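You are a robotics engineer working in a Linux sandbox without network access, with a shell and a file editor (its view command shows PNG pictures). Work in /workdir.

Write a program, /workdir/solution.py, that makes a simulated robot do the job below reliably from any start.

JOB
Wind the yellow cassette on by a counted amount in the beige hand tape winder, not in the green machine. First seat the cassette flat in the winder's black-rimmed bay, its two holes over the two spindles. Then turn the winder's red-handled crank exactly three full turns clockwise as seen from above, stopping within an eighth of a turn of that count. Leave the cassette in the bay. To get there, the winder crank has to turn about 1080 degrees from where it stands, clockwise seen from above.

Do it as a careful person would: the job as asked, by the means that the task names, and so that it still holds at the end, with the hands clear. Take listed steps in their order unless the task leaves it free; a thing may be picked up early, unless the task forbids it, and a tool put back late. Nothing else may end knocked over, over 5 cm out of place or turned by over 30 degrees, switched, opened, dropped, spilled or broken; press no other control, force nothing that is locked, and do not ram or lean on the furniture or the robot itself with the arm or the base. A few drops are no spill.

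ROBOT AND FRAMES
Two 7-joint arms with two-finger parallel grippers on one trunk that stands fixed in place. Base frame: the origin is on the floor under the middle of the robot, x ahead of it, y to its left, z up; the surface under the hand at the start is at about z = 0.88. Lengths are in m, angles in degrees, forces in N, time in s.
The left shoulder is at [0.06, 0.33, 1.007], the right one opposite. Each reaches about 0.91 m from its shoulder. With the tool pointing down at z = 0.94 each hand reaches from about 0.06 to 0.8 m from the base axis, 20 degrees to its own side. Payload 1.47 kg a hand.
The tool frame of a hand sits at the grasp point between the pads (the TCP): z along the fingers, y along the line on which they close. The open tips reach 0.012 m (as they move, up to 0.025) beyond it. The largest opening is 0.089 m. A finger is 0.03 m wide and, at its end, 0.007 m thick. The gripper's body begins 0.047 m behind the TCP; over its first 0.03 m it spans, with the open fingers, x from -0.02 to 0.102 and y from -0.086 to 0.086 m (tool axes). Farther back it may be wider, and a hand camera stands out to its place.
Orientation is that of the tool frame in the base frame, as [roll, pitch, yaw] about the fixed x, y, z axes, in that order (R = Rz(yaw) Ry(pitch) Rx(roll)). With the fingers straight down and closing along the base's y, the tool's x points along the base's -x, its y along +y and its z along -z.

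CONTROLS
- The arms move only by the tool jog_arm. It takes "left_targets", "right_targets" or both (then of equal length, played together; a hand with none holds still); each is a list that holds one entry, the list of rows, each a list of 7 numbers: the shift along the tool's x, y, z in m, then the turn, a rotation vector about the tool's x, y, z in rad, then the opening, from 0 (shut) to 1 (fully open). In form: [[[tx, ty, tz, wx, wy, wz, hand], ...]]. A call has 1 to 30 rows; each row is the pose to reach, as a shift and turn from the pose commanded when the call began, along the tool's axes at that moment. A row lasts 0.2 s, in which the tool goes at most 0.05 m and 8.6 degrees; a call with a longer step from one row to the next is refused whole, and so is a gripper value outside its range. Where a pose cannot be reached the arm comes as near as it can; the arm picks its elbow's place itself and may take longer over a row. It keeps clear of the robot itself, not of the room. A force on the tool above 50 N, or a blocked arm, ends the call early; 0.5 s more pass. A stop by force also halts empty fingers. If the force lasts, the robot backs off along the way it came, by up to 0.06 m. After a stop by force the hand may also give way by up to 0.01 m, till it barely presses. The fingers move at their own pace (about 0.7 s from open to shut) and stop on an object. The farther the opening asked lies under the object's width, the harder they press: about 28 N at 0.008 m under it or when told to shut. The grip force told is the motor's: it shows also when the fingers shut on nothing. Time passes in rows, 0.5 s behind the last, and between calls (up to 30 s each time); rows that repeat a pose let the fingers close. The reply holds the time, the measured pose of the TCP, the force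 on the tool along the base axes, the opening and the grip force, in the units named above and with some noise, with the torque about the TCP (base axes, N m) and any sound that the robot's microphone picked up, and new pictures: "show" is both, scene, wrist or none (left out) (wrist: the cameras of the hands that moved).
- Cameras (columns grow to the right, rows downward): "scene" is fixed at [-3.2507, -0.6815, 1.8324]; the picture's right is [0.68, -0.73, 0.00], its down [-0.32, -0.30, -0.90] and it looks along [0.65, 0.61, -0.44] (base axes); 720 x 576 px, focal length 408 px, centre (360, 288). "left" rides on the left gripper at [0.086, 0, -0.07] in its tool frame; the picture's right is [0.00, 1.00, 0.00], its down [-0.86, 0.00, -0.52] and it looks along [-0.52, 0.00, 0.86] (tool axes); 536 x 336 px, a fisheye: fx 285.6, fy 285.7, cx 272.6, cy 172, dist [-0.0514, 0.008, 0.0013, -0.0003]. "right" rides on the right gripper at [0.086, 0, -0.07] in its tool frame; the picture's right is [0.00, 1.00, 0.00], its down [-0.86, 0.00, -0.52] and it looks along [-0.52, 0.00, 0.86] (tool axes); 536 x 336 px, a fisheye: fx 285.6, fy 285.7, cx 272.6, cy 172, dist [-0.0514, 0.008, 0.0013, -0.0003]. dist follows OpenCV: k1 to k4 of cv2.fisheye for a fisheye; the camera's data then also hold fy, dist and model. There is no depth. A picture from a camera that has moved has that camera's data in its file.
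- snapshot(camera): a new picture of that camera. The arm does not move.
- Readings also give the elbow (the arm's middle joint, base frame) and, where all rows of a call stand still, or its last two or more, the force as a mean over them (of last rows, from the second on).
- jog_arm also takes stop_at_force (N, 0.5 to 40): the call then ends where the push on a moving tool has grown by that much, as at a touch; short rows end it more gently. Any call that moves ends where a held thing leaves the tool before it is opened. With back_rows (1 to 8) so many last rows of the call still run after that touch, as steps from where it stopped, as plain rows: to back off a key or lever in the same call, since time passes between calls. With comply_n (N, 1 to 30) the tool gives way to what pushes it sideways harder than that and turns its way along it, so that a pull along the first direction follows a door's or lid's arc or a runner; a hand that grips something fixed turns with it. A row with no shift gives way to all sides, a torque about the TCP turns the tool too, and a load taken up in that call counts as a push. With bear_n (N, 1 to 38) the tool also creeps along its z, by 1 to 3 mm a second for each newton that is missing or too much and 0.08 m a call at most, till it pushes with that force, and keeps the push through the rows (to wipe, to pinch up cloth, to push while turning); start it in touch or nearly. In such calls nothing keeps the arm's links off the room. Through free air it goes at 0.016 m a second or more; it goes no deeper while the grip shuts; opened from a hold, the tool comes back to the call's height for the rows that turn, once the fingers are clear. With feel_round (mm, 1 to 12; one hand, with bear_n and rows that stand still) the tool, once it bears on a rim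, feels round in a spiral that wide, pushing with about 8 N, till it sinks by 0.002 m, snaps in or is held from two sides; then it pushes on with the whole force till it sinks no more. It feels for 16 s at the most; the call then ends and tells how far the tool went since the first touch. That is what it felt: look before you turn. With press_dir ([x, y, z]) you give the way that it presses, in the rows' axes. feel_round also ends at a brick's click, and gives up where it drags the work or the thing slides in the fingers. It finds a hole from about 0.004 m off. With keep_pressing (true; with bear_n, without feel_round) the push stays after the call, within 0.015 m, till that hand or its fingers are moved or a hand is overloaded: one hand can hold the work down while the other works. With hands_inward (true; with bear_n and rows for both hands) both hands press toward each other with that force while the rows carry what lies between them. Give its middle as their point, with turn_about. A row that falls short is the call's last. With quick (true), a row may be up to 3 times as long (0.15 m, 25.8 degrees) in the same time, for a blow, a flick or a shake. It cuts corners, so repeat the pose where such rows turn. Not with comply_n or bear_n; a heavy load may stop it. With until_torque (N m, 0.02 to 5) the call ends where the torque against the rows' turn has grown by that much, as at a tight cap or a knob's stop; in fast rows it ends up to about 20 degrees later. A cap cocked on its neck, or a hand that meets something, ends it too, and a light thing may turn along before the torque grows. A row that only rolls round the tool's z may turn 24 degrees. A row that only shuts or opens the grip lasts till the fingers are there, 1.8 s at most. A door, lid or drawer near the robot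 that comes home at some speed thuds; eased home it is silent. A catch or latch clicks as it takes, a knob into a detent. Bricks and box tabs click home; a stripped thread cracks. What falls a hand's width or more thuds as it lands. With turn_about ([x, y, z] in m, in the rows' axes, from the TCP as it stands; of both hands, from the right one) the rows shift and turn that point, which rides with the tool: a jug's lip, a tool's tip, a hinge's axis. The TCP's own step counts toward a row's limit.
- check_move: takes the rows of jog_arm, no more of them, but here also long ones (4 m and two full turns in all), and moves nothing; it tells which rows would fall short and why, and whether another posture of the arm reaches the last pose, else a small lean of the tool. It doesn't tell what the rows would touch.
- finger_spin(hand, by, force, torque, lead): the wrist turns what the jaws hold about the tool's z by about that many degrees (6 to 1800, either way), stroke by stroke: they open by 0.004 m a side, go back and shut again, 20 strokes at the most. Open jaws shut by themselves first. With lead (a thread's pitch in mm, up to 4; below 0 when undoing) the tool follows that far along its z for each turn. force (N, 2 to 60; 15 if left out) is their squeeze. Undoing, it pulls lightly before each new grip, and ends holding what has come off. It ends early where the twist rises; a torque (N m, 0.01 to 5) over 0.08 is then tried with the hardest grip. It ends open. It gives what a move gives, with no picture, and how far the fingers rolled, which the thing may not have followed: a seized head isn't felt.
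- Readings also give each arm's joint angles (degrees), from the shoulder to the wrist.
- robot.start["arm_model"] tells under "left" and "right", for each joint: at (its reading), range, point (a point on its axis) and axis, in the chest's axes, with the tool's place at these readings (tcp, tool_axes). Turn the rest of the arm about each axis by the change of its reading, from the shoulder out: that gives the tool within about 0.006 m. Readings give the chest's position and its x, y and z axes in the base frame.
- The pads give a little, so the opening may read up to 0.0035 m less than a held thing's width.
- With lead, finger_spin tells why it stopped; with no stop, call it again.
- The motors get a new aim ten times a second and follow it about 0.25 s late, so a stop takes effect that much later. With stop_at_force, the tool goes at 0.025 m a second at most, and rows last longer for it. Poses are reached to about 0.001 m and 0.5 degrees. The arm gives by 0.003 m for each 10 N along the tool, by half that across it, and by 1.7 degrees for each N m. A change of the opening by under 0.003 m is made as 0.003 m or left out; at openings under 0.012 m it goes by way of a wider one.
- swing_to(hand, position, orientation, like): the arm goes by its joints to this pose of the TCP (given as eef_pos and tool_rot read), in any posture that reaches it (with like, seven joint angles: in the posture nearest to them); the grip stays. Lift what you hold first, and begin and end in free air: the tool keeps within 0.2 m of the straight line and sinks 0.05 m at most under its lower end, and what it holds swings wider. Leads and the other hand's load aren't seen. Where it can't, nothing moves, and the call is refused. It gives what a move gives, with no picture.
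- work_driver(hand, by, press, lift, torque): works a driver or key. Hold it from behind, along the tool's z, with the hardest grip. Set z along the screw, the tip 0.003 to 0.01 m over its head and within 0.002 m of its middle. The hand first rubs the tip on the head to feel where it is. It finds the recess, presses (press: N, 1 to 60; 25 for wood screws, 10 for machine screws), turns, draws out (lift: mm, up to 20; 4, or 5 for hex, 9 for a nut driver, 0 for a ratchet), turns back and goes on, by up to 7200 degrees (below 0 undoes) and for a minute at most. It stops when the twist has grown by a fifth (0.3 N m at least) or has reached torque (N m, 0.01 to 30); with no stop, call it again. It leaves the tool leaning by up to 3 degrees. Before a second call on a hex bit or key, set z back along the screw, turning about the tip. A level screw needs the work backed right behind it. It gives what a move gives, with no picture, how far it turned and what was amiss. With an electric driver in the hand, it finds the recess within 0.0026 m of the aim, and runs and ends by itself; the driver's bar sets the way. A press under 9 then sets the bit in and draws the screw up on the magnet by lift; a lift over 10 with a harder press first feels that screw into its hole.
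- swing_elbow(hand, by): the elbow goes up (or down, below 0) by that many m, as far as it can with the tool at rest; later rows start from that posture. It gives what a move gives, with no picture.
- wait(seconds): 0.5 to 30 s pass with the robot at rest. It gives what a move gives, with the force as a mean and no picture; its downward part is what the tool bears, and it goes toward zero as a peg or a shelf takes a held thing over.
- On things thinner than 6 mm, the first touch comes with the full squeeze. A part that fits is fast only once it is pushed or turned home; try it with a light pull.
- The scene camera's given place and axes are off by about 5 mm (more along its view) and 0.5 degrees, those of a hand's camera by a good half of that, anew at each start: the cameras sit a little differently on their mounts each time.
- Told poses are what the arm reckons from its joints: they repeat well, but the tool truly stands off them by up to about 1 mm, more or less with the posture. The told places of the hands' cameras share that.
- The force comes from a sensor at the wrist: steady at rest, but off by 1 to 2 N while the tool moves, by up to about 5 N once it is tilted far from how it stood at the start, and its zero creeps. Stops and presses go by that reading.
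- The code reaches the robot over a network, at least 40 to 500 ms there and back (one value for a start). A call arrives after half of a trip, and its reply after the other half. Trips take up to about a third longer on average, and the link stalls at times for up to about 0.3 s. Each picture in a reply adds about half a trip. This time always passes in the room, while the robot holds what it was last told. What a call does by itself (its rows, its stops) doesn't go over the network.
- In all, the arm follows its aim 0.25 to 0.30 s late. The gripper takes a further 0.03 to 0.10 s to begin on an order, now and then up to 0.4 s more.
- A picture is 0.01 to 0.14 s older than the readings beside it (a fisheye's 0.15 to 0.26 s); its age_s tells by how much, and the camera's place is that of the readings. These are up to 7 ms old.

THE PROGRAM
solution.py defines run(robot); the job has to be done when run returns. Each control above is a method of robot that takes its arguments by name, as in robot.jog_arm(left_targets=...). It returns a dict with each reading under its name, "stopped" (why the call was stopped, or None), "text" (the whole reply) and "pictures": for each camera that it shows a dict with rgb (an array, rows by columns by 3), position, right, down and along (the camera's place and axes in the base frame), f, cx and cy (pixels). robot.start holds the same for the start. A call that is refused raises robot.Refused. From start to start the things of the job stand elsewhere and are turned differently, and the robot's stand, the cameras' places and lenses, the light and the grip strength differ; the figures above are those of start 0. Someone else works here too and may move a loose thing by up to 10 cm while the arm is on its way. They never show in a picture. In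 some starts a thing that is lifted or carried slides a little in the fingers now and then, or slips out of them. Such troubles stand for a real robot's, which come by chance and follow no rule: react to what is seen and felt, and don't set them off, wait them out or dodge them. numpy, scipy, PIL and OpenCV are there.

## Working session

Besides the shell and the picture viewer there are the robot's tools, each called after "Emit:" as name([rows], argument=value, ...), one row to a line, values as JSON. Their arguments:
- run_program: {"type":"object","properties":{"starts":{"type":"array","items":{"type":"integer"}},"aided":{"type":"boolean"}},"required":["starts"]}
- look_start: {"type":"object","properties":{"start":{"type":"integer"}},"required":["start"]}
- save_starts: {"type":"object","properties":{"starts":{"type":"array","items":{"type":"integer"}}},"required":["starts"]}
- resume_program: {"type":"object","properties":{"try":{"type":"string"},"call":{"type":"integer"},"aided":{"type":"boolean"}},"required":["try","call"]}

Start 0 reads:
time_s: 0.0
left_eef_pos: [0.3593, 0.1551, 1.2075]
left_tool_rot: [180.0, 0.0, -180.0]
left_ft_force: [0.0, 0.0, 0.0]
left_ft_torque: [0.0, 0.0, 0.0]
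left_opening: 0.0889
left_grasp_force: 0.1
left_joint angles: [47.1, -19.5, -12.1, 95.8, -4.1, 103.2, -145.3]
left_elbow: [0.034, 0.374, 1.2999]
right_eef_pos: [0.3553, -0.1647, 1.2055]
right_tool_rot: [-180.0, 0.0, -179.9]
right_ft_force: [0.0, 0.0, 0.0]
right_ft_torque: [0.0, 0.0, 0.0]
right_opening: 0.0889
right_grasp_force: 0.1
right_joint angles: [65.7, -23.6, -24.7, 97.3, -10.0, 104.2, -139.7]
right_elbow: [0.05, -0.4061, 1.295]
chest position: [-0.0001, 0.0, 1.007]
chest axes: [[1.0, 0.0004, 0.0], [-0.0004, 1.0, 0.0], [0.0, 0.0, 1.0]]
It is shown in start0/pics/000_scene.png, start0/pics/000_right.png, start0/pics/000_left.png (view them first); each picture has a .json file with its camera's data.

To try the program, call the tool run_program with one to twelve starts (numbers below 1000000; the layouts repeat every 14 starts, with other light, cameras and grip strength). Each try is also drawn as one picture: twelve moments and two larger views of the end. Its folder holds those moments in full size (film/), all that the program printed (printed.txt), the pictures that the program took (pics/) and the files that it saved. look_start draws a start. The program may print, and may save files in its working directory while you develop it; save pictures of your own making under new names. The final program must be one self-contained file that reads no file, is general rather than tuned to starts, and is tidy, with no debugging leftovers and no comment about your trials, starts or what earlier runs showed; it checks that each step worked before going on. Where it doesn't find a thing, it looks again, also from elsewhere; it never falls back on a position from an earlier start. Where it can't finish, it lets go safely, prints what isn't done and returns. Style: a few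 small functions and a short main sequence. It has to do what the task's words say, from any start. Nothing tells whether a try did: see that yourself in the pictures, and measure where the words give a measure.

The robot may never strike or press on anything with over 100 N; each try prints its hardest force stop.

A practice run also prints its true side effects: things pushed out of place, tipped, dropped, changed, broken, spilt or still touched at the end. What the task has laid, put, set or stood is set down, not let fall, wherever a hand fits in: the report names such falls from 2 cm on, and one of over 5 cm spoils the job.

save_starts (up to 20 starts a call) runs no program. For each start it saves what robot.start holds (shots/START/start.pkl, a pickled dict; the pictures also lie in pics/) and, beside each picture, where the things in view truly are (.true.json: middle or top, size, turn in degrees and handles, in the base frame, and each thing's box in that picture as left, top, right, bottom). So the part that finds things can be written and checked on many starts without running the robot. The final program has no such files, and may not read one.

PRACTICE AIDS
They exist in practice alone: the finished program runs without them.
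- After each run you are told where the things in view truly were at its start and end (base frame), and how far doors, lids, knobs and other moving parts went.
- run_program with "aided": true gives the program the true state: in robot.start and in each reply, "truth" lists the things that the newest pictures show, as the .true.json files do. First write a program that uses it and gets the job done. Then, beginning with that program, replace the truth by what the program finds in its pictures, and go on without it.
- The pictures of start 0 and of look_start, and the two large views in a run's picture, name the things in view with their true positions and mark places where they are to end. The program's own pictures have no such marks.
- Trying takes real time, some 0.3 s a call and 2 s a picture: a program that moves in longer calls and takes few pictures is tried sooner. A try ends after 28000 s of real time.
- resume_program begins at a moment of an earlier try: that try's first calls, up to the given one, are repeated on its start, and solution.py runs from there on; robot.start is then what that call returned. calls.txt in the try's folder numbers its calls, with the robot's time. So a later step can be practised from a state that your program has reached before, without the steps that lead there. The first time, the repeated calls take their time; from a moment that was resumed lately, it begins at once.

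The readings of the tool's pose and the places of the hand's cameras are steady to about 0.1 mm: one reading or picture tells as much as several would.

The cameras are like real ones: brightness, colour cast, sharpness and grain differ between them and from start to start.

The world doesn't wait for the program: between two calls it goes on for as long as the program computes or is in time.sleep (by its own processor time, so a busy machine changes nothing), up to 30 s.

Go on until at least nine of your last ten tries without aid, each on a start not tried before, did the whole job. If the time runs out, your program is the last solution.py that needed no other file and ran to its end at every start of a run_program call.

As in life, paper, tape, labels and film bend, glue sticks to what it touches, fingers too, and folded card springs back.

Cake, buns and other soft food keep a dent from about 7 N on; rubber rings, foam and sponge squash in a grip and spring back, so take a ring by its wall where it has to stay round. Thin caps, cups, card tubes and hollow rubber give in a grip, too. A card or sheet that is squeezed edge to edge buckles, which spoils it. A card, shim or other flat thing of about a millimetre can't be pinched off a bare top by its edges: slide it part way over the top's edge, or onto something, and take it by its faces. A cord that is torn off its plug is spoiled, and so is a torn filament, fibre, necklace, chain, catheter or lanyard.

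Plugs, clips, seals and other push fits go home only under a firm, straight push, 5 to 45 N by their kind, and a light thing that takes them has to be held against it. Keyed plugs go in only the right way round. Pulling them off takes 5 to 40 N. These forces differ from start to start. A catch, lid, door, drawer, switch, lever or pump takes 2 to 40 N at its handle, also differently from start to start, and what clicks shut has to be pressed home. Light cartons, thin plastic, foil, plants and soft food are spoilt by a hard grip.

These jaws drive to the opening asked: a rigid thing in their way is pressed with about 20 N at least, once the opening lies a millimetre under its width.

```bash
cd /workdir; ls -laR . | head -50; cat start0/pics/*.json; nproc; free -g; python3 -V; python3 -c "import cv2, scipy, numpy; print(cv2.__version__, scipy.__version__, numpy.__version__)"
```

```text
.:
total 16
drwxr-xr-x  4 agent agent 4096 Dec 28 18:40 .
drwxr-xr-x 22 root  root  4096 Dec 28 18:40 ..
drwxr-xr-x  2 agent agent 4096 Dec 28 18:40 pics
drwxr-xr-x  3 agent agent 4096 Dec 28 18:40 start0

./pics:
total 8
drwxr-xr-x 2 agent agent 4096 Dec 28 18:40 .
drwxr-xr-x 4 agent agent 4096 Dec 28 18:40 ..

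./start0:
total 12
drwxr-xr-x 3 agent agent 4096 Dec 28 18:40 .
drwxr-xr-x 4 agent agent 4096 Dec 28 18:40 ..
drwxr-xr-x 2 agent agent 4096 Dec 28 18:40 pics

./start0/pics:
total 1108
drwxr-xr-x 2 agent agent   4096 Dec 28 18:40 .
drwxr-xr-x 3 agent agent   4096 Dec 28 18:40 ..
-rw-r--r-- 1 agent agent    269 Jan  1  1970 000_left.json
-rw-r--r-- 1 agent agent 205381 Jan  1  1970 000_left.png
-rw-r--r-- 1 agent agent    270 Jan  1  1970 000_right.json
-rw-r--r-- 1 agent agent 238592 Jan  1  1970 000_right.png
-rw-r--r-- 1 agent agent    200 Jan  1  1970 000_scene.json
-rw-r--r-- 1 agent agent 661157 Jan  1  1970 000_scene.png
{"position": [0.2735, 0.1556, 1.2763], "right": [-0.0006, 1.0, 0.0011], "down": [0.8556, -0.0, 0.5176], "along": [0.5176, 0.0012, -0.8556], "f": 285.6, "cx": 272.6, "cy": 172.0, "fy": 285.7, "dist": [-0.0514, 0.008, 0.0013, -0.0003], "model": "fisheye", "age_s": 0.189}{"position": [0.2694, -0.1637, 1.2756], "right": [-0.0014, 1.0, 0.0005], "down": [0.8562, 0.001, 0.5165], "along": [0.5165, 0.0012, -0.8562], "f": 285.6, "cx": 272.6, "cy": 172.0, "fy": 285.7, "dist": [-0.0514, 0.008, 0.0013, -0.0003], "model": "fisheye", "age_s": 0.22}{"position": [-3.2507, -0.6815, 1.8324], "right": [0.6836, -0.7299, 0.0], "down": [-0.3231, -0.3026, -0.8967], "along": [0.6545, 0.6129, -0.4427], "f": 408.0, "cx": 360.0, "cy": 288.0, "age_s": 0.136}2
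               total        used        free      shared  buff/cache   available
Mem:               3           0           3           0           0           3
Swap:              0           0           0
Python 3.13.15
4.12.0 1.16.1 2.3.5
```

View /workdir/start0/pics/000_scene.png

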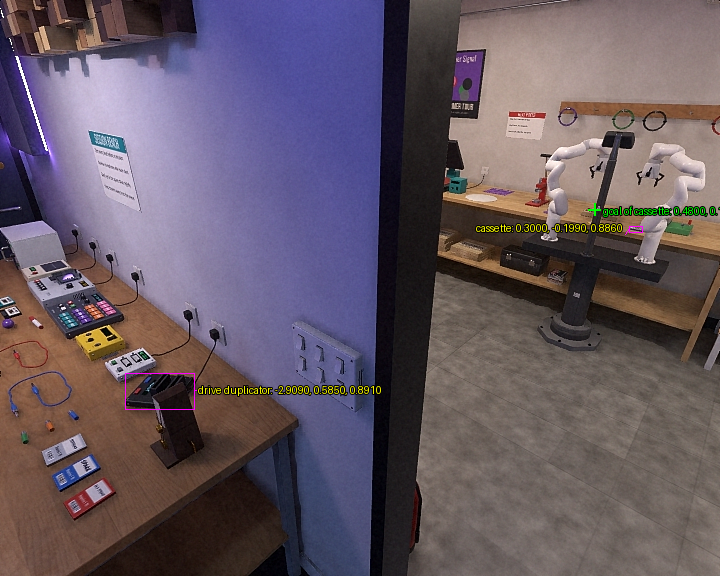

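View /workdir/start0/pics/000_right.png

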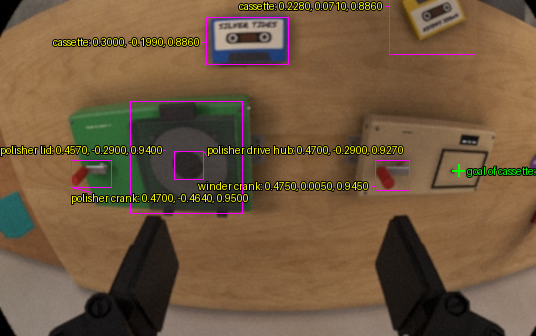

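View /workdir/start0/pics/000_left.png

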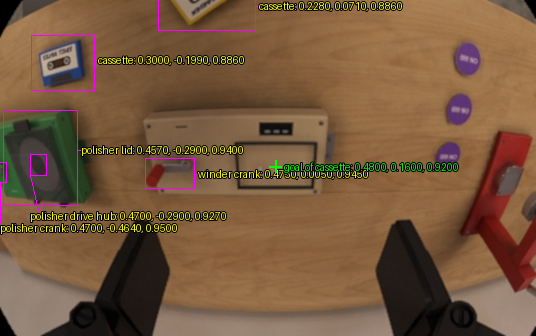

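Emit:
save_starts(starts=[0,1,2,3,4,5,6,7,8,9,10,11,12,13])

```text
shots/0: start.pkl, pics/000_scene.true.json, pics/000_right.true.json, pics/000_left.true.json
shots/1: start.pkl, pics/000_scene.true.json, pics/000_right.true.json, pics/000_left.true.json
shots/2: start.pkl, pics/000_scene.true.json, pics/000_right.true.json, pics/000_left.true.json
shots/3: start.pkl, pics/000_scene.true.json, pics/000_right.true.json, pics/000_left.true.json
shots/4: start.pkl, pics/000_scene.true.json, pics/000_right.true.json, pics/000_left.true.json
shots/5: start.pkl, pics/000_scene.true.json, pics/000_right.true.json, pics/000_left.true.json
shots/6: start.pkl, pics/000_scene.true.json, pics/000_right.true.json, pics/000_left.true.json
shots/7: start.pkl, pics/000_scene.true.json, pics/000_right.true.json, pics/000_left.true.json
shots/8: start.pkl, pics/000_scene.true.json, pics/000_right.true.json, pics/000_left.true.json
shots/9: start.pkl, pics/000_scene.true.json, pics/000_right.true.json, pics/000_left.true.json
shots/10: start.pkl, pics/000_scene.true.json, pics/000_right.true.json, pics/000_left.true.json
shots/11: start.pkl, pics/000_scene.true.json, pics/000_right.true.json, pics/000_left.true.json
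shots/12: start.pkl, pics/000_scene.true.json, pics/000_right.true.json, pics/000_left.true.json
shots/13: start.pkl, pics/000_scene.true.json, pics/000_right.true.json, pics/000_left.true.json
```

```bash
cd /workdir; ls -R shots | head -40
```

```text
shots:
0
1
10
11
12
13
2
3
4
5
6
7
8
9

shots/0:
pics
start.pkl

shots/0/pics:
000_left.json
000_left.png
000_left.true.json
000_right.json
000_right.png
000_right.true.json
000_scene.json
000_scene.png
000_scene.true.json

shots/1:
pics
start.pkl

shots/1/pics:
000_left.json
000_left.png
000_left.true.json
000_right.json
```

```bash
cd /workdir; cat shots/0/pics/000_left.true.json; echo; cat shots/0/pics/000_right.true.json; echo; python3 -c "
import pickle
d=pickle.load(open('shots/0/start.pkl','rb'))
for k,v in d.items():
    if k=='pictures':
        for c,p in v.items(): print(c,{a:(b if a!='rgb' else b.shape) for a,b in p.items()})
    else: print(k,':',v)
"
```

```text
{"time_s": 0.0, "things": [{"name": "cassette", "centre": [0.228, 0.071, 0.886], "size": [0.1, 0.064, 0.012], "yaw": -58.0, "tilt": 0, "foot_top_z": [0.88, 0.892], "box": [158, -53, 255, 30]}, {"name": "winder bay", "top": [0.48, 0.16, 0.92], "size": [0.105, 0.068], "yaw": -90.0}, {"name": "drive duplicator", "centre": [-2.909, 0.585, 0.891], "size": [0.15, 0.17, 0.062], "yaw": -144.0, "tilt": 0, "foot_top_z": [0.86, 0.922]}, {"name": "winder crank", "centre": [0.475, 0.005, 0.945], "handles": [[0.475, -0.008, 0.957]], "moves": "turns", "axis": [0.0, 0.0, -1.0], "pivot": [0.475, 0.032, 0.92], "now": 0.0, "shut_open": [0.0, 360.0], "box": [145, 158, 194, 188]}, {"name": "polisher lid", "centre": [0.457, -0.29, 0.94], "handles": [[0.382, -0.29, 0.94]], "moves": "turns", "axis": [0.0, 1.0, 0.0], "pivot": [0.547, -0.29, 0.943], "now": -0.0, "shut_open":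 [0.0, 100.0], "box": [3, 110, 77, 205]}, {"name": "polisher drive hub", "centre": [0.47, -0.29, 0.927], "moves": "turns", "axis": [0.0, 0.0, -1.0], "pivot": [0.47, -0.29, 0.925], "now": 0.0, "shut_open": [0.0, 360.0], "box": [30, 154, 46, 175]}, {"name": "cassette", "centre": [0.3, -0.199, 0.886], "size": [0.1, 0.064, 0.012], "yaw": 90.0, "tilt": 0, "foot_top_z": [0.88, 0.892], "box": [31, 35, 94, 90]}, {"name": "polisher crank", "centre": [0.47, -0.464, 0.95], "handles": [[0.47, -0.476, 0.962]], "moves": "turns", "axis": [0.0, 0.0, -1.0], "pivot": [0.47, -0.438, 0.925], "now": 0.0, "shut_open": [0.0, 360.0], "box": [-19, 162, 6, 182]}]}
{"time_s": 0.0, "things": [{"name": "cassette", "centre": [0.228, 0.071, 0.886], "size": [0.1, 0.064, 0.012], "yaw": -58.0, "tilt": 0, "foot_top_z": [0.88, 0.892], "box": [389, -35, 475, 54]}, {"name": "winder bay", "top": [0.48, 0.16, 0.92], "size": [0.105, 0.068], "yaw": -90.0}, {"name": "drive duplicator", "centre": [-2.909, 0.585, 0.891], "size": [0.15, 0.17, 0.062], "yaw": -144.0, "tilt": 0, "foot_top_z": [0.86, 0.922]}, {"name": "winder crank", "centre": [0.475, 0.005, 0.945], "handles": [[0.475, -0.008, 0.957]], "moves": "turns", "axis": [0.0, 0.0, -1.0], "pivot": [0.475, 0.032, 0.92], "now": 0.0, "shut_open": [0.0, 360.0], "box": [375, 160, 409, 190]}, {"name": "polisher lid", "centre": [0.457, -0.29, 0.94], "handles": [[0.382, -0.29, 0.94]], "moves": "turns", "axis": [0.0, 1.0, 0.0], "pivot": [0.547, -0.29, 0.943], "now": -0.0, "shut_open": [0.0, 100.0], "box": [130, 101, 242, 213]}, {"name": "polisher drive hub", "centre": [0.47, -0.29, 0.927], "moves": "turns", "axis": [0.0, 0.0, -1.0], "pivot": [0.47, -0.29, 0.925], "now": 0.0, "shut_open": [0.0, 360.0], "box": [174, 151, 203, 179]}, {"name": "cassette", "centre": [0.3, -0.199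, 0.886], "size": [0.1, 0.064, 0.012], "yaw": 90.0, "tilt": 0, "foot_top_z": [0.88, 0.892], "box": [206, 17, 288, 64]}, {"name": "polisher crank", "centre": [0.47, -0.464, 0.95], "handles": [[0.47, -0.476, 0.962]], "moves": "turns", "axis": [0.0, 0.0, -1.0], "pivot": [0.47, -0.438, 0.925], "now": 0.0, "shut_open": [0.0, 360.0], "box": [71, 160, 111, 187]}]}
stopped : None
text : time_s: 0.0
left_eef_pos: [0.3593, 0.1551, 1.2075]
left_tool_rot: [180.0, 0.0, -180.0]
left_ft_force: [0.0, 0.0, 0.0]
left_ft_torque: [0.0, 0.0, 0.0]
left_opening: 0.0889
left_grasp_force: 0.1
left_joint angles: [47.1, -19.5, -12.1, 95.8, -4.1, 103.2, -145.3]
left_elbow: [0.034, 0.374, 1.2999]
right_eef_pos: [0.3553, -0.1647, 1.2055]
right_tool_rot: [-180.0, 0.0, -179.9]
right_ft_force: [0.0, 0.0, 0.0]
right_ft_torque: [0.0, 0.0, 0.0]
right_opening: 0.0889
right_grasp_force: 0.1
right_joint angles: [65.7, -23.6, -24.7, 97.3, -10.0, 104.2, -139.7]
right_elbow: [0.05, -0.4061, 1.295]
chest position: [-0.0001, 0.0, 1.007]
chest axes: [[1.0, 0.0004, 0.0], [-0.0004, 1.0, 0.0], [0.0, 0.0, 1.0]]
time_s : 0.0
left_eef_pos : [0.3593, 0.1551, 1.2075]
left_tool_rot : [180.0, 0.0, -180.0]
left_ft_force : [0.0, 0.0, 0.0]
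left_ft_torque : [0.0, 0.0, 0.0]
left_opening : 0.0889
left_grasp_force : 0.1
left_joint angles : [47.1, -19.5, -12.1, 95.8, -4.1, 103.2, -145.3]
left_elbow : [0.034, 0.374, 1.2999]
right_eef_pos : [0.3553, -0.1647, 1.2055]
right_tool_rot : [-180.0, 0.0, -179.9]
right_ft_force : [0.0, 0.0, 0.0]
right_ft_torque : [0.0, 0.0, 0.0]
right_opening : 0.0889
right_grasp_force : 0.1
right_joint angles : [65.7, -23.6, -24.7, 97.3, -10.0, 104.2, -139.7]
right_elbow : [0.05, -0.4061, 1.295]
chest position : [-0.0001, 0.0, 1.007]
chest axes : [[1.0, 0.0004, 0.0], [-0.0004, 1.0, 0.0], [0.0, 0.0, 1.0]]
scene {'position': array([-3.2507, -0.6815,  1.8324]), 'right': array([ 0.6836, -0.7299,  0.    ]), 'down': array([-0.3231, -0.3026, -0.8967]), 'along': array([ 0.6545,  0.6129, -0.4427]), 'f': 408.0, 'cx': 360.0, 'cy': 288.0, 'age_s': 0.136, 'rgb': (576, 720, 3)}
right {'position': array([ 0.2694, -0.1637,  1.2756]), 'right': array([-1.4e-03,  1.0e+00,  5.0e-04]), 'down': array([0.8562, 0.001 , 0.5165]), 'along': array([ 0.5165,  0.0012, -0.8562]), 'f': 285.6, 'cx': 272.6, 'cy': 172.0, 'fy': 285.7, 'dist': array([-0.0514,  0.008 ,  0.0013, -0.0003]), 'model': 'fisheye', 'age_s': 0.22, 'rgb': (336, 536, 3)}
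left {'position': array([0.2735, 0.1556, 1.2763]), 'right': array([-6.0e-04,  1.0e+00,  1.1e-03]), 'down': array([ 0.8556, -0.    ,  0.5176]), 'along': array([ 0.5176,  0.0012, -0.8556]), 'f': 285.6, 'cx': 272.6, 'cy': 172.0, 'fy': 285.7, 'dist': array([-0.0514,  0.008 ,  0.0013, -0.0003]), 'model': 'fisheye', 'age_s': 0.189, 'rgb': (336, 536, 3)}
arm_model : {'left': {'at': [47.09, -19.53, -12.07, 95.83, -4.13, 103.22, -145.27], 'range': [[-175.0, 175.0], [-116.0, 118.0], [-175.0, 175.0], [-3.0, 181.0], [-175.0, 175.0], [-95.0, 178.0], [-175.0, 175.0]], 'point': [[0.06, 0.33, 0.0], [0.06, 0.33, 0.0], [-0.0067, 0.4017, 0.2762], [0.0343, 0.3738, 0.2933], [0.2968, 0.1984, 0.4471], [0.2968, 0.1984, 0.4471], [0.3593, 0.1551, 0.3502]], 'axis': [[0.0, 0.0, -1.0], [0.7324, 0.6809, 0.0], [0.2276, -0.2448, -0.9425], [0.582, 0.8102, -0.0699], [-0.7998, 0.5548, -0.2294], [0.5699, 0.8217, 0.0002], [-0.0007, 0.0003, 1.0]], 'slides': [False, False, False, False, False, False, False], 'tcp': [0.3594, 0.155, 0.2004], 'tool_axes': [[-1.0, 0.0003, -0.0007], [0.0003, 1.0, -0.0003], [0.0007, -0.0003, -1.0]]}, 'right': {'at': [65.65, -23.64, -24.75, 97.31, -9.98, 104.19, -139.73], 'range': [[-175.0, 175.0], [-116.0, 118.0], [-175.0, 175.0], [-3.0, 181.0], [-175.0, 175.0], [-95.0, 178.0], [-175.0, 175.0]], 'point': [[0.06, -0.33, 0.0], [0.06, -0.33, 0.0], [0.0116, -0.4371, 0.2684], [0.0496, -0.4063, 0.2875], [0.2973, -0.2139, 0.4453], [0.2973, -0.2139, 0.4453], [0.3553, -0.1647, 0.3483]], 'axis': [[0.0, 0.0, 1.0], [-0.9111, 0.4123, 0.0], [-0.1653, -0.3654, 0.9161], [-0.6693, 0.7238, 0.1679], [0.7395, 0.6271, 0.2447], [-0.6467, 0.7627, -0.0002], [-0.0002, -0.0004, -1.0]], 'slides': [False, False, False, False, False, False, False], 'tcp': [0.3552, -0.1648, 0.1985], 'tool_axes': [[-1.0, -0.0005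, 0.0002], [-0.0005, 1.0, -0.0004], [-0.0002, -0.0004, -1.0]]}}
```

```bash
cd /workdir; mkdir -p tmp; python3 -c "
import pickle,cv2,numpy as np,json
rows=[]
for s in range(14):
    d=pickle.load(open(f'shots/{s}/start.pkl','rb'))
    im=np.hstack([d['pictures'][c]['rgb'] for c in ('right','left')])[:,:,::-1].copy()
    cv2.putText(im,str(s),(5,25),0,1,(255,255,255),2)
    rows.append(im)
    print(s,d['left_eef_pos'],d['left_tool_rot'],d['right_eef_pos'],d['right_tool_rot'], d['chest position'])
for i in range(0,14,4):
    cv2.imwrite(f'tmp/all{i}.png',np.vstack(rows[i:i+4]))
"
```

```text
0 [0.3593, 0.1551, 1.2075] [180.0, 0.0, -180.0] [0.3553, -0.1647, 1.2055] [-180.0, 0.0, -179.9] [-0.0001, 0.0, 1.007]
1 [0.3592, 0.1554, 1.2021] [179.9, -0.1, -179.9] [0.349, -0.1787, 1.1407] [-179.9, -0.2, 180.0] [-0.0, -0.0001, 1.0068]
2 [0.4065, 0.2213, 1.1886] [180.0, 0.0, -179.9] [0.3765, -0.1074, 1.238] [-180.0, 0.0, -179.9] [-0.0, -0.0001, 1.0073]
3 [0.3455, 0.184, 1.1329] [-180.0, -0.1, 180.0] [0.3761, -0.1111, 1.1659] [180.0, 0.0, 179.9] [-0.0, -0.0001, 1.007]
4 [0.3928, 0.2447, 1.1584] [-180.0, 0.0, 180.0] [0.3171, -0.0465, 1.1857] [180.0, 0.0, -179.9] [0.0001, -0.0001, 1.0071]
5 [0.3439, 0.1873, 1.1935] [179.9, 0.0, -179.9] [0.3625, -0.1478, 1.2187] [180.0, 0.0, -179.9] [-0.0001, -0.0, 1.0068]
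6 [0.3421, 0.1905, 1.16] [180.0, 0.0, -180.0] [0.3649, -0.1408, 1.1909] [-180.0, 0.0, -179.9] [0.0, 0.0001, 1.007]
7 [0.362, 0.1492, 1.1593] [180.0, 0.0, 180.0] [0.3556, -0.1637, 1.1963] [-180.0, 0.0, 180.0] [0.0, 0.0001, 1.0069]
8 [0.3781, 0.1015, 1.1504] [-180.0, 0.0, 180.0] [0.3639, -0.1425, 1.1877] [-180.0, 0.0, -179.8] [-0.0001, -0.0, 1.0069]
9 [0.352, 0.1719, 1.1553] [-180.0, 0.0, -179.9] [0.3683, -0.1323, 1.1995] [180.0, 0.0, -179.9] [0.0001, 0.0001, 1.0072]
10 [0.3459, 0.1844, 1.2171] [180.0, 0.0, -179.9] [0.4575, -0.0689, 1.1317] [180.0, 0.0, -180.0] [0.0, -0.0001, 1.0071]
11 [0.3518, 0.1717, 1.2029] [-180.0, 0.0, -180.0] [0.367, -0.1362, 1.1993] [-180.0, 0.0, -179.9] [-0.0, -0.0, 1.007]
12 [0.3297, 0.2113, 1.1311] [-179.9, 0.1, -179.8] [0.3178, -0.0416, 1.1725] [180.0, 0.0, -179.9] [0.0001, -0.0, 1.007]
13 [0.3855, 0.2566, 1.1849] [-180.0, 0.0, 180.0] [0.4577, -0.0682, 1.1538] [180.0, 0.0, -180.0] [-0.0003, 0.0001, 1.0071]
```

View /workdir/tmp/all0.png

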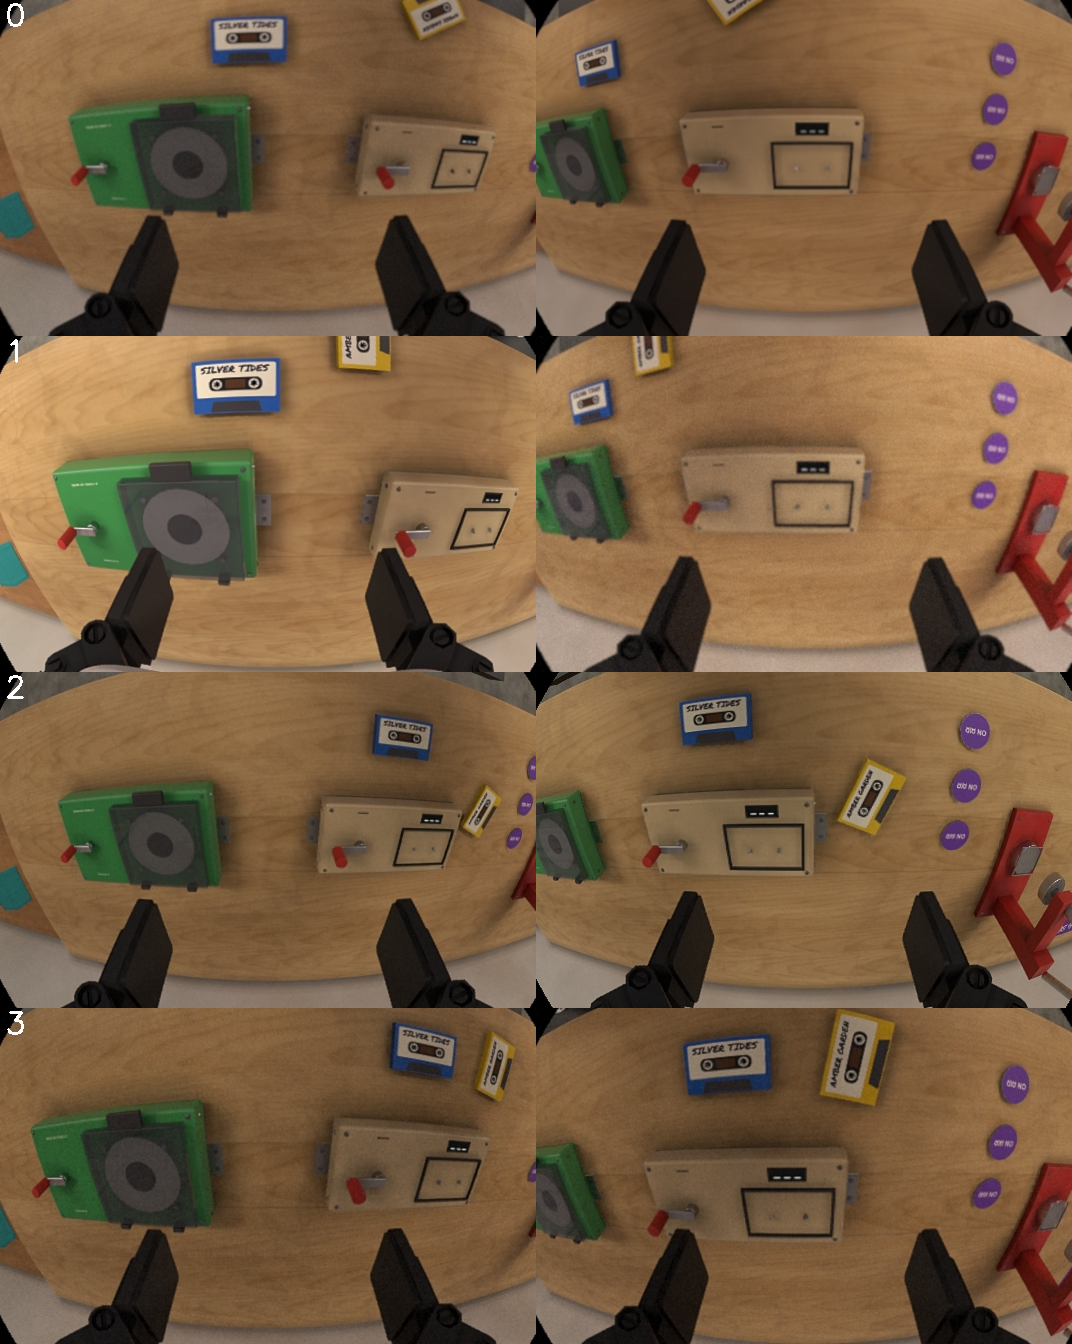

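View /workdir/tmp/all4.png

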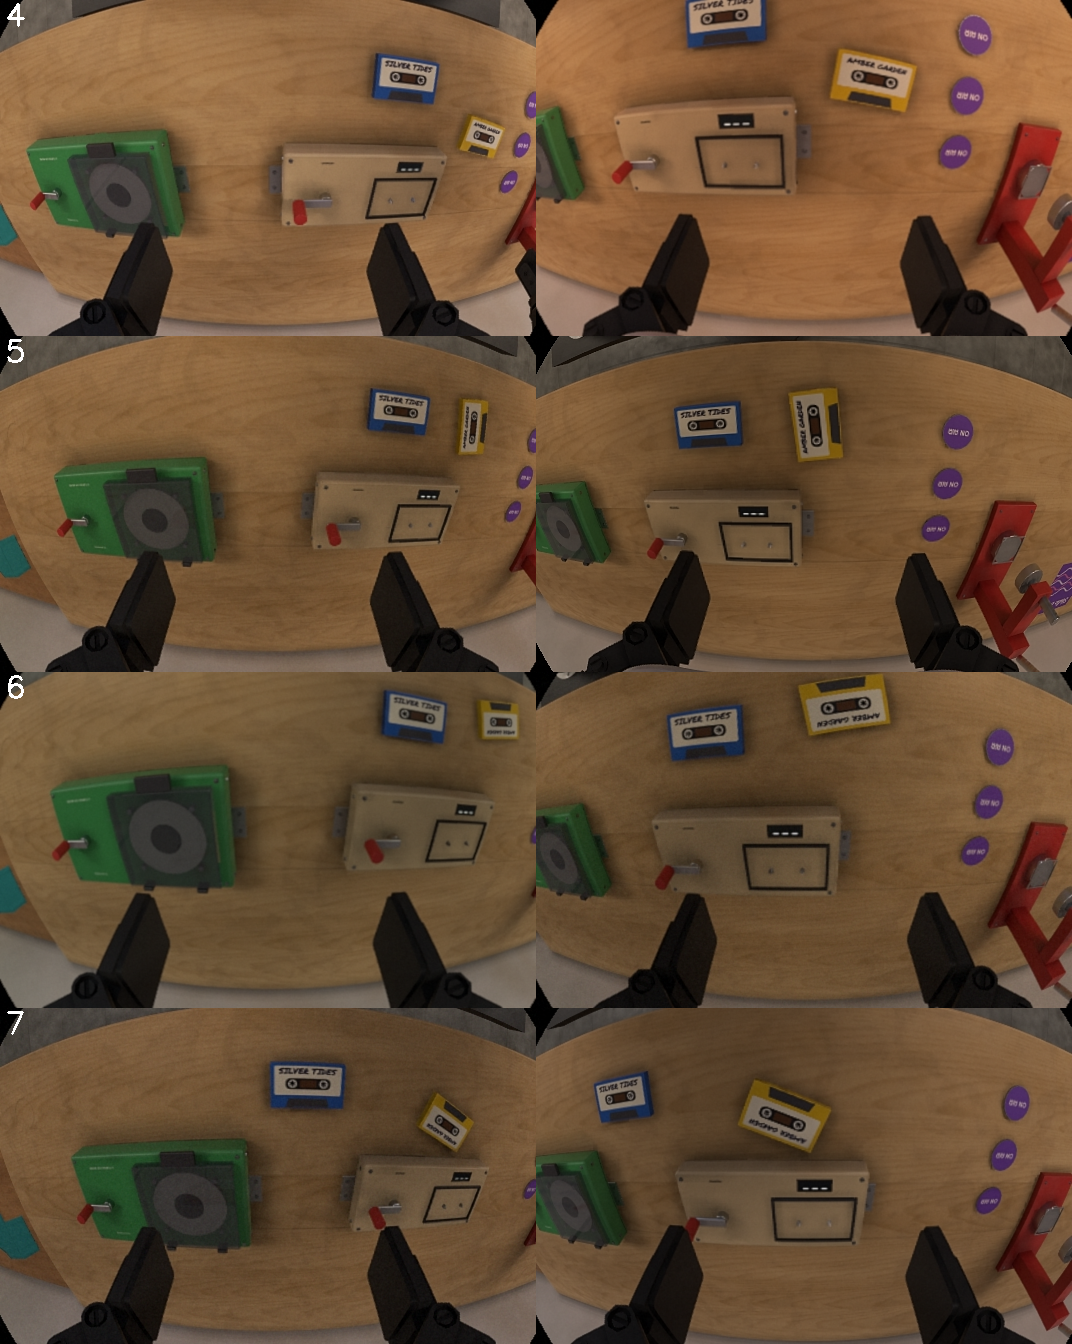

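View /workdir/tmp/all8.png

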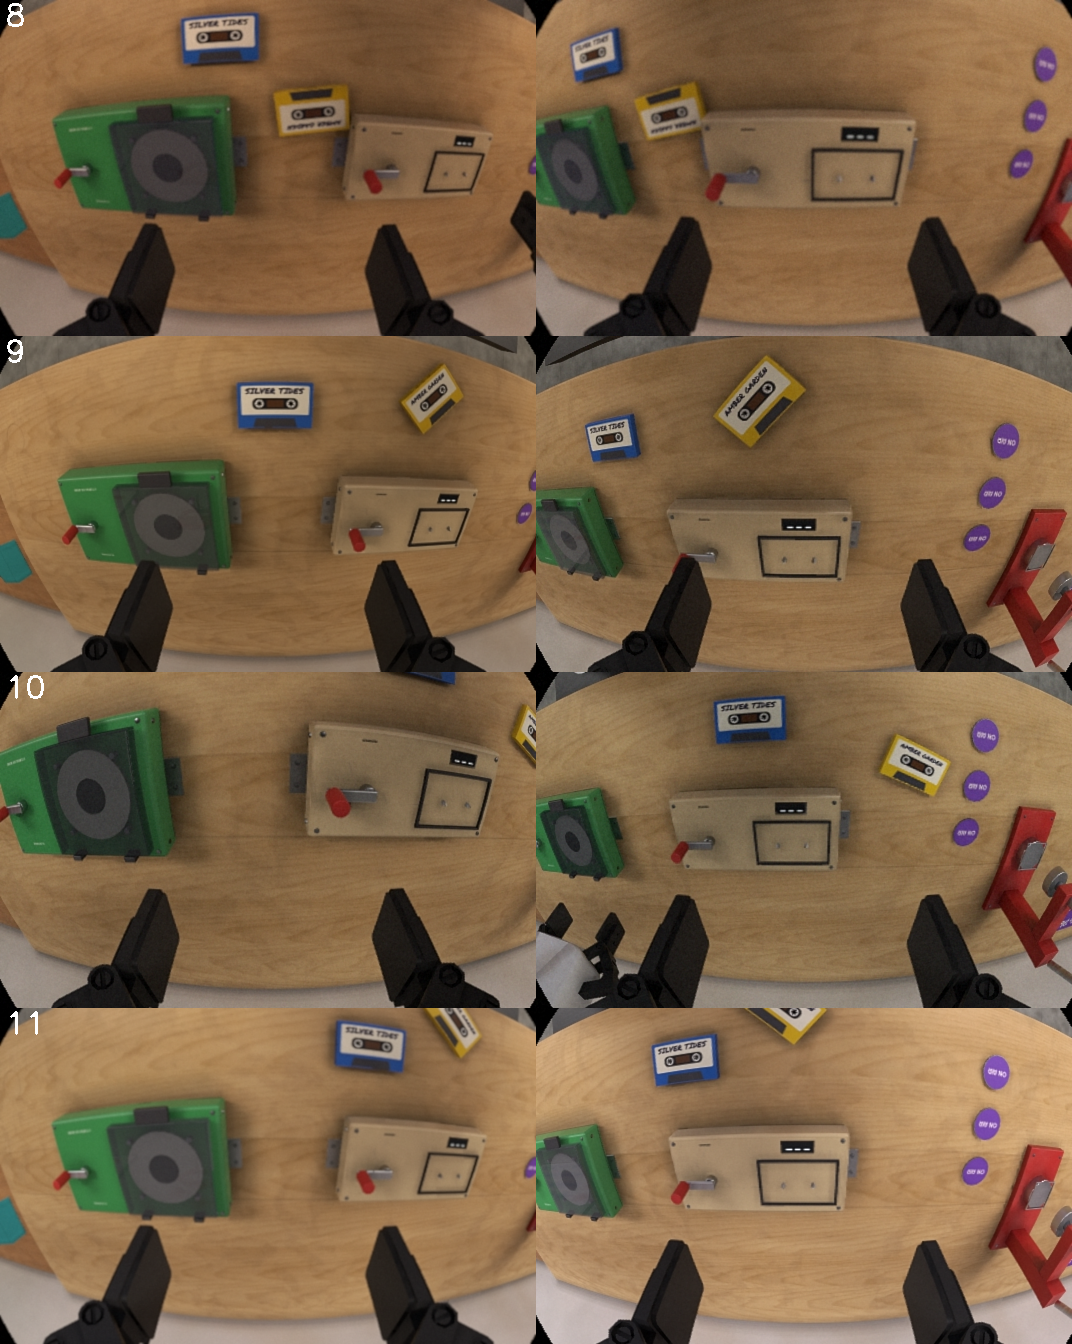

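View /workdir/tmp/all12.png

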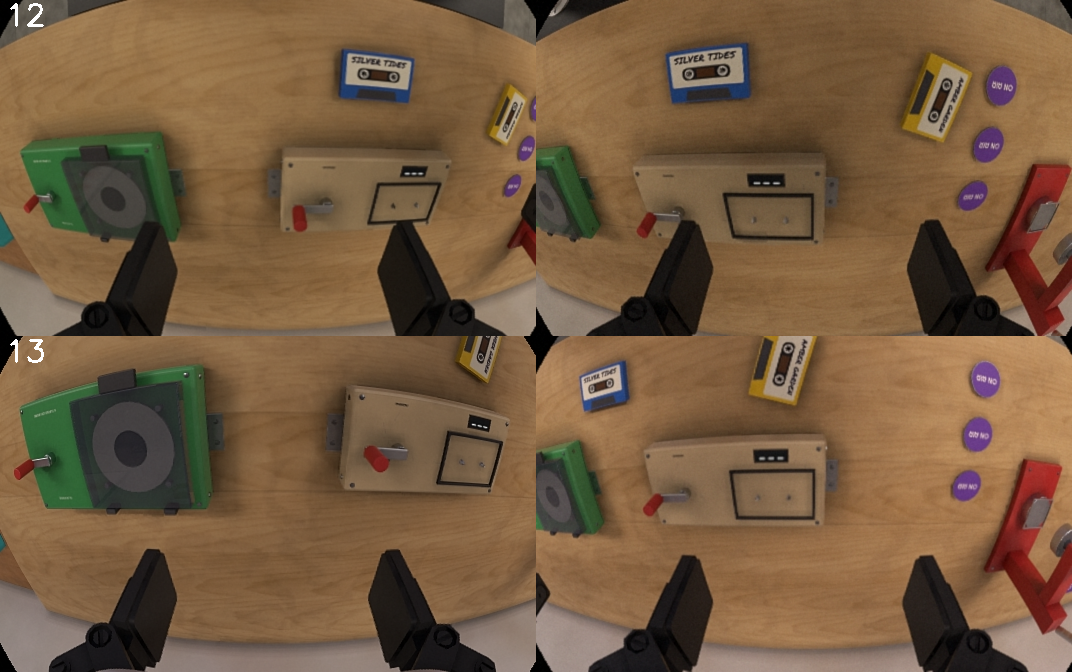

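```bash
cd /workdir; python3 -c "
import json
for s in range(14):
    seen=[]
    print('---',s)
    for c in ('left','right','scene'):
        for t in json.load(open(f'shots/{s}/pics/000_{c}.true.json'))['things']:
            t.pop('box',None)
            if t not in seen:
                seen.append(t)
    for t in sorted(seen,key=lambda t:t['name']):
        if t['name'] in ('drive duplicator','polisher lid','polisher drive hub'): continue
        print('  ',t['name'],{k:v for k,v in t.items() if k in('centre','top','yaw','handles','pivot','now','size')})
"
```

```text
--- 0
   cassette {'centre': [0.228, 0.071, 0.886], 'size': [0.1, 0.064, 0.012], 'yaw': -58.0}
   cassette {'centre': [0.3, -0.199, 0.886], 'size': [0.1, 0.064, 0.012], 'yaw': 90.0}
   polisher crank {'centre': [0.47, -0.464, 0.95], 'handles': [[0.47, -0.476, 0.962]], 'pivot': [0.47, -0.438, 0.925], 'now': 0.0}
   winder bay {'top': [0.48, 0.16, 0.92], 'size': [0.105, 0.068], 'yaw': -90.0}
   winder crank {'centre': [0.475, 0.005, 0.945], 'handles': [[0.475, -0.008, 0.957]], 'pivot': [0.475, 0.032, 0.92], 'now': 0.0}
--- 1
   badge blank {'centre': [0.39, 0.47, 0.882], 'size': [0.058, 0.058, 0.005], 'yaw': -90.0}
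   cassette {'centre': [0.225, -0.074, 0.886], 'size': [0.1, 0.064, 0.012], 'yaw': -177.0}
   cassette {'centre': [0.3, -0.219, 0.886], 'size': [0.1, 0.064, 0.012], 'yaw': 90.0}
   polisher crank {'centre': [0.47, -0.464, 0.95], 'handles': [[0.47, -0.476, 0.962]], 'pivot': [0.47, -0.438, 0.925], 'now': 0.0}
   winder bay {'top': [0.48, 0.16, 0.92], 'size': [0.105, 0.068], 'yaw': -90.0}
   winder crank {'centre': [0.475, 0.005, 0.945], 'handles': [[0.475, -0.008, 0.957]], 'pivot': [0.475, 0.032, 0.92], 'now': 0.0}
--- 2
   badge blank {'centre': [0.44, 0.47, 0.882], 'size': [0.058, 0.058, 0.005], 'yaw': -90.0}
   badge blank {'centre': [0.35, 0.47, 0.882], 'size': [0.058, 0.058, 0.005], 'yaw': -90.0}
   badge blank {'centre': [0.53, 0.47, 0.882], 'size': [0.058, 0.058, 0.005], 'yaw': -90.0}
   cassette {'centre': [0.468, 0.312, 0.886], 'size': [0.1, 0.064, 0.012], 'yaw': 158.0}
   cassette {'centre': [0.35, 0.097, 0.886], 'size': [0.1, 0.064, 0.012], 'yaw': 90.0}
   winder bay {'top': [0.53, 0.16, 0.92], 'size': [0.105, 0.068], 'yaw': -90.0}
   winder crank {'centre': [0.525, 0.005, 0.945], 'handles': [[0.525, -0.008, 0.957]], 'pivot': [0.525, 0.032, 0.92], 'now': 0.0}
--- 3
   badge blank {'centre': [0.39, 0.47, 0.882], 'size': [0.058, 0.058, 0.005], 'yaw': -90.0}
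   badge blank {'centre': [0.3, 0.47, 0.882], 'size': [0.058, 0.058, 0.005], 'yaw': -90.0}
   badge blank {'centre': [0.48, 0.47, 0.882], 'size': [0.058, 0.058, 0.005], 'yaw': -90.0}
   cassette {'centre': [0.295, 0.238, 0.886], 'size': [0.1, 0.064, 0.012], 'yaw': 170.0}
   cassette {'centre': [0.3, 0.093, 0.886], 'size': [0.1, 0.064, 0.012], 'yaw': 90.0}
   polisher crank {'centre': [0.47, -0.464, 0.95], 'handles': [[0.47, -0.476, 0.962]], 'pivot': [0.47, -0.438, 0.925], 'now': 0.0}
   winder bay {'top': [0.48, 0.16, 0.92], 'size': [0.105, 0.068], 'yaw': -90.0}
   winder crank {'centre': [0.475, 0.005, 0.945], 'handles': [[0.475, -0.008, 0.957]], 'pivot': [0.475, 0.032, 0.92], 'now': 0.0}
--- 4
   badge blank {'centre': [0.39, 0.47, 0.882], 'size': [0.058, 0.058, 0.005], 'yaw': -90.0}
   badge blank {'centre': [0.48, 0.47, 0.882], 'size': [0.058, 0.058, 0.005], 'yaw': -90.0}
   badge blank {'centre': [0.3, 0.47, 0.882], 'size': [0.058, 0.058, 0.005], 'yaw': -90.0}
   badge press ram {'centre': [0.515, 0.65, 1.027], 'now': -0.0}
   cassette {'centre': [0.381, 0.327, 0.886], 'size': [0.1, 0.064, 0.012], 'yaw': 82.0}
   cassette {'centre': [0.3, 0.145, 0.886], 'size': [0.1, 0.064, 0.012], 'yaw': 90.0}
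   winder bay {'top': [0.48, 0.16, 0.92], 'size': [0.105, 0.068], 'yaw': -90.0}
   winder crank {'centre': [0.475, 0.005, 0.945], 'handles': [[0.475, -0.008, 0.957]], 'pivot': [0.475, 0.032, 0.92], 'now': 0.0}
--- 5
   badge blank {'centre': [0.35, 0.42, 0.882], 'size': [0.058, 0.058, 0.005], 'yaw': -90.0}
   badge blank {'centre': [0.44, 0.42, 0.882], 'size': [0.058, 0.058, 0.005], 'yaw': -90.0}
   badge blank {'centre': [0.53, 0.42, 0.882], 'size': [0.058, 0.058, 0.005], 'yaw': -90.0}
   cassette {'centre': [0.354, 0.201, 0.886], 'size': [0.1, 0.064, 0.012], 'yaw': -173.0}
   cassette {'centre': [0.35, 0.045, 0.886], 'size': [0.1, 0.064, 0.012], 'yaw': 90.0}
   winder bay {'top': [0.53, 0.11, 0.92], 'size': [0.105, 0.068], 'yaw': -90.0}
   winder crank {'centre': [0.525, -0.045, 0.945], 'handles': [[0.525, -0.058, 0.957]], 'pivot': [0.525, -0.018, 0.92], 'now': 0.0}
--- 6
   badge blank {'centre': [0.3, 0.47, 0.882], 'size': [0.058, 0.058, 0.005], 'yaw': -90.0}
   badge blank {'centre': [0.39, 0.47, 0.882], 'size': [0.058, 0.058, 0.005], 'yaw': -90.0}
   badge blank {'centre': [0.48, 0.47, 0.882], 'size': [0.058, 0.058, 0.005], 'yaw': -90.0}
   cassette {'centre': [0.269, 0.233, 0.886], 'size': [0.1, 0.064, 0.012], 'yaw': -78.0}
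   cassette {'centre': [0.3, 0.059, 0.886], 'size': [0.1, 0.064, 0.012], 'yaw': 90.0}
   polisher crank {'centre': [0.47, -0.464, 0.95], 'handles': [[0.47, -0.476, 0.962]], 'pivot': [0.47, -0.438, 0.925], 'now': 0.0}
   winder bay {'top': [0.48, 0.16, 0.92], 'size': [0.105, 0.068], 'yaw': -90.0}
   winder crank {'centre': [0.475, 0.005, 0.945], 'handles': [[0.475, -0.008, 0.957]], 'pivot': [0.475, 0.032, 0.92], 'now': 0.0}
--- 7
   badge blank {'centre': [0.35, 0.47, 0.882], 'size': [0.058, 0.058, 0.005], 'yaw': -90.0}
   badge blank {'centre': [0.44, 0.47, 0.882], 'size': [0.058, 0.058, 0.005], 'yaw': -90.0}
   cassette {'centre': [0.393, 0.121, 0.886], 'size': [0.1, 0.064, 0.012], 'yaw': -113.0}
   cassette {'centre': [0.35, -0.115, 0.886], 'size': [0.1, 0.064, 0.012], 'yaw': 90.0}
   polisher crank {'centre': [0.52, -0.464, 0.95], 'handles': [[0.52, -0.476, 0.962]], 'pivot': [0.52, -0.438, 0.925], 'now': 0.0}
   winder bay {'top': [0.53, 0.16, 0.92], 'size': [0.105, 0.068], 'yaw': -90.0}
   winder crank {'centre': [0.525, 0.005, 0.945], 'handles': [[0.525, -0.008, 0.957]], 'pivot': [0.525, 0.032, 0.92], 'now': 0.0}
--- 8
   cassette {'centre': [0.402, -0.086, 0.886], 'size': [0.1, 0.064, 0.012], 'yaw': -82.0}
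   cassette {'centre': [0.3, -0.21, 0.886], 'size': [0.1, 0.064, 0.012], 'yaw': 90.0}
   polisher crank {'centre': [0.47, -0.464, 0.95], 'handles': [[0.47, -0.476, 0.962]], 'pivot': [0.47, -0.438, 0.925], 'now': 0.0}
   winder bay {'top': [0.48, 0.16, 0.92], 'size': [0.105, 0.068], 'yaw': -90.0}
   winder crank {'centre': [0.475, 0.005, 0.945], 'handles': [[0.475, -0.008, 0.957]], 'pivot': [0.475, 0.032, 0.92], 'now': 0.0}
--- 9
   badge blank {'centre': [0.35, 0.47, 0.882], 'size': [0.058, 0.058, 0.005], 'yaw': -90.0}
   badge blank {'centre': [0.44, 0.47, 0.882], 'size': [0.058, 0.058, 0.005], 'yaw': -90.0}
   badge blank {'centre': [0.53, 0.47, 0.882], 'size': [0.058, 0.058, 0.005], 'yaw': -90.0}
   cassette {'centre': [0.32, 0.111, 0.886], 'size': [0.1, 0.064, 0.012], 'yaw': 136.0}
   cassette {'centre': [0.35, -0.126, 0.886], 'size': [0.1, 0.064, 0.012], 'yaw': 90.0}
   polisher crank {'centre': [0.52, -0.464, 0.95], 'handles': [[0.52, -0.476, 0.962]], 'pivot': [0.52, -0.438, 0.925], 'now': 0.0}
   winder bay {'top': [0.53, 0.16, 0.92], 'size': [0.105, 0.068], 'yaw': -90.0}
   winder crank {'centre': [0.525, 0.005, 0.945], 'handles': [[0.525, -0.008, 0.957]], 'pivot': [0.525, 0.032, 0.92], 'now': 0.0}
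--- 10
   badge blank {'centre': [0.39, 0.47, 0.882], 'size': [0.058, 0.058, 0.005], 'yaw': -90.0}
   badge blank {'centre': [0.3, 0.47, 0.882], 'size': [0.058, 0.058, 0.005], 'yaw': -90.0}
   cassette {'centre': [0.365, 0.346, 0.886], 'size': [0.1, 0.064, 0.012], 'yaw': 70.0}
   cassette {'centre': [0.3, 0.103, 0.886], 'size': [0.1, 0.064, 0.012], 'yaw': 90.0}
   polisher crank {'centre': [0.47, -0.464, 0.95], 'handles': [[0.47, -0.476, 0.962]], 'pivot': [0.47, -0.438, 0.925], 'now': 0.0}
   winder bay {'top': [0.48, 0.16, 0.92], 'size': [0.105, 0.068], 'yaw': -90.0}
   winder crank {'centre': [0.475, 0.005, 0.945], 'handles': [[0.475, -0.008, 0.957]], 'pivot': [0.475, 0.032, 0.92], 'now': 0.0}
   winder spindle {'centre': [0.483, 0.181, 0.924], 'pivot': [0.483, 0.181, 0.92], 'now': 0.0}
--- 11
   badge blank {'centre': [0.39, 0.47, 0.882], 'size': [0.058, 0.058, 0.005], 'yaw': -90.0}
   badge blank {'centre': [0.3, 0.47, 0.882], 'size': [0.058, 0.058, 0.005], 'yaw': -90.0}
   cassette {'centre': [0.234, 0.139, 0.886], 'size': [0.1, 0.064, 0.012], 'yaw': 49.0}
   cassette {'centre': [0.3, 0.001, 0.886], 'size': [0.1, 0.064, 0.012], 'yaw': 90.0}
   polisher crank {'centre': [0.47, -0.464, 0.95], 'handles': [[0.47, -0.476, 0.962]], 'pivot': [0.47, -0.438, 0.925], 'now': 0.0}
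   winder bay {'top': [0.48, 0.16, 0.92], 'size': [0.105, 0.068], 'yaw': -90.0}
   winder crank {'centre': [0.475, 0.005, 0.945], 'handles': [[0.475, -0.008, 0.957]], 'pivot': [0.475, 0.032, 0.92], 'now': 0.0}
--- 12
   badge blank {'centre': [0.3, 0.47, 0.882], 'size': [0.058, 0.058, 0.005], 'yaw': -90.0}
   badge blank {'centre': [0.39, 0.47, 0.882], 'size': [0.058, 0.058, 0.005], 'yaw': -90.0}
   badge blank {'centre': [0.48, 0.47, 0.882], 'size': [0.058, 0.058, 0.005], 'yaw': -90.0}
   cassette {'centre': [0.329, 0.367, 0.886], 'size': [0.1, 0.064, 0.012], 'yaw': -15.0}
   cassette {'centre': [0.3, 0.093, 0.886], 'size': [0.1, 0.064, 0.012], 'yaw': 90.0}
   winder bay {'top': [0.48, 0.16, 0.92], 'size': [0.105, 0.068], 'yaw': -90.0}
   winder crank {'centre': [0.475, 0.005, 0.945], 'handles': [[0.475, -0.008, 0.957]], 'pivot': [0.475, 0.032, 0.92], 'now': 0.0}
--- 13
   badge blank {'centre': [0.39, 0.52, 0.882], 'size': [0.058, 0.058, 0.005], 'yaw': -90.0}
   badge blank {'centre': [0.3, 0.52, 0.882], 'size': [0.058, 0.058, 0.005], 'yaw': -90.0}
   badge blank {'centre': [0.48, 0.52, 0.882], 'size': [0.058, 0.058, 0.005], 'yaw': -90.0}
   cassette {'centre': [0.308, 0.224, 0.886], 'size': [0.1, 0.064, 0.012], 'yaw': -16.0}
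   cassette {'centre': [0.3, -0.065, 0.886], 'size': [0.1, 0.064, 0.012], 'yaw': 90.0}
   polisher crank {'centre': [0.47, -0.414, 0.95], 'handles': [[0.47, -0.426, 0.962]], 'pivot': [0.47, -0.388, 0.925], 'now': 0.0}
   winder bay {'top': [0.48, 0.21, 0.92], 'size': [0.105, 0.068], 'yaw': -90.0}
   winder crank {'centre': [0.475, 0.055, 0.945], 'handles': [[0.475, 0.042, 0.957]], 'pivot': [0.475, 0.082, 0.92], 'now': 0.0}
   winder spindle {'centre': [0.483, 0.231, 0.924], 'pivot': [0.483, 0.231, 0.92], 'now': 0.0}
```

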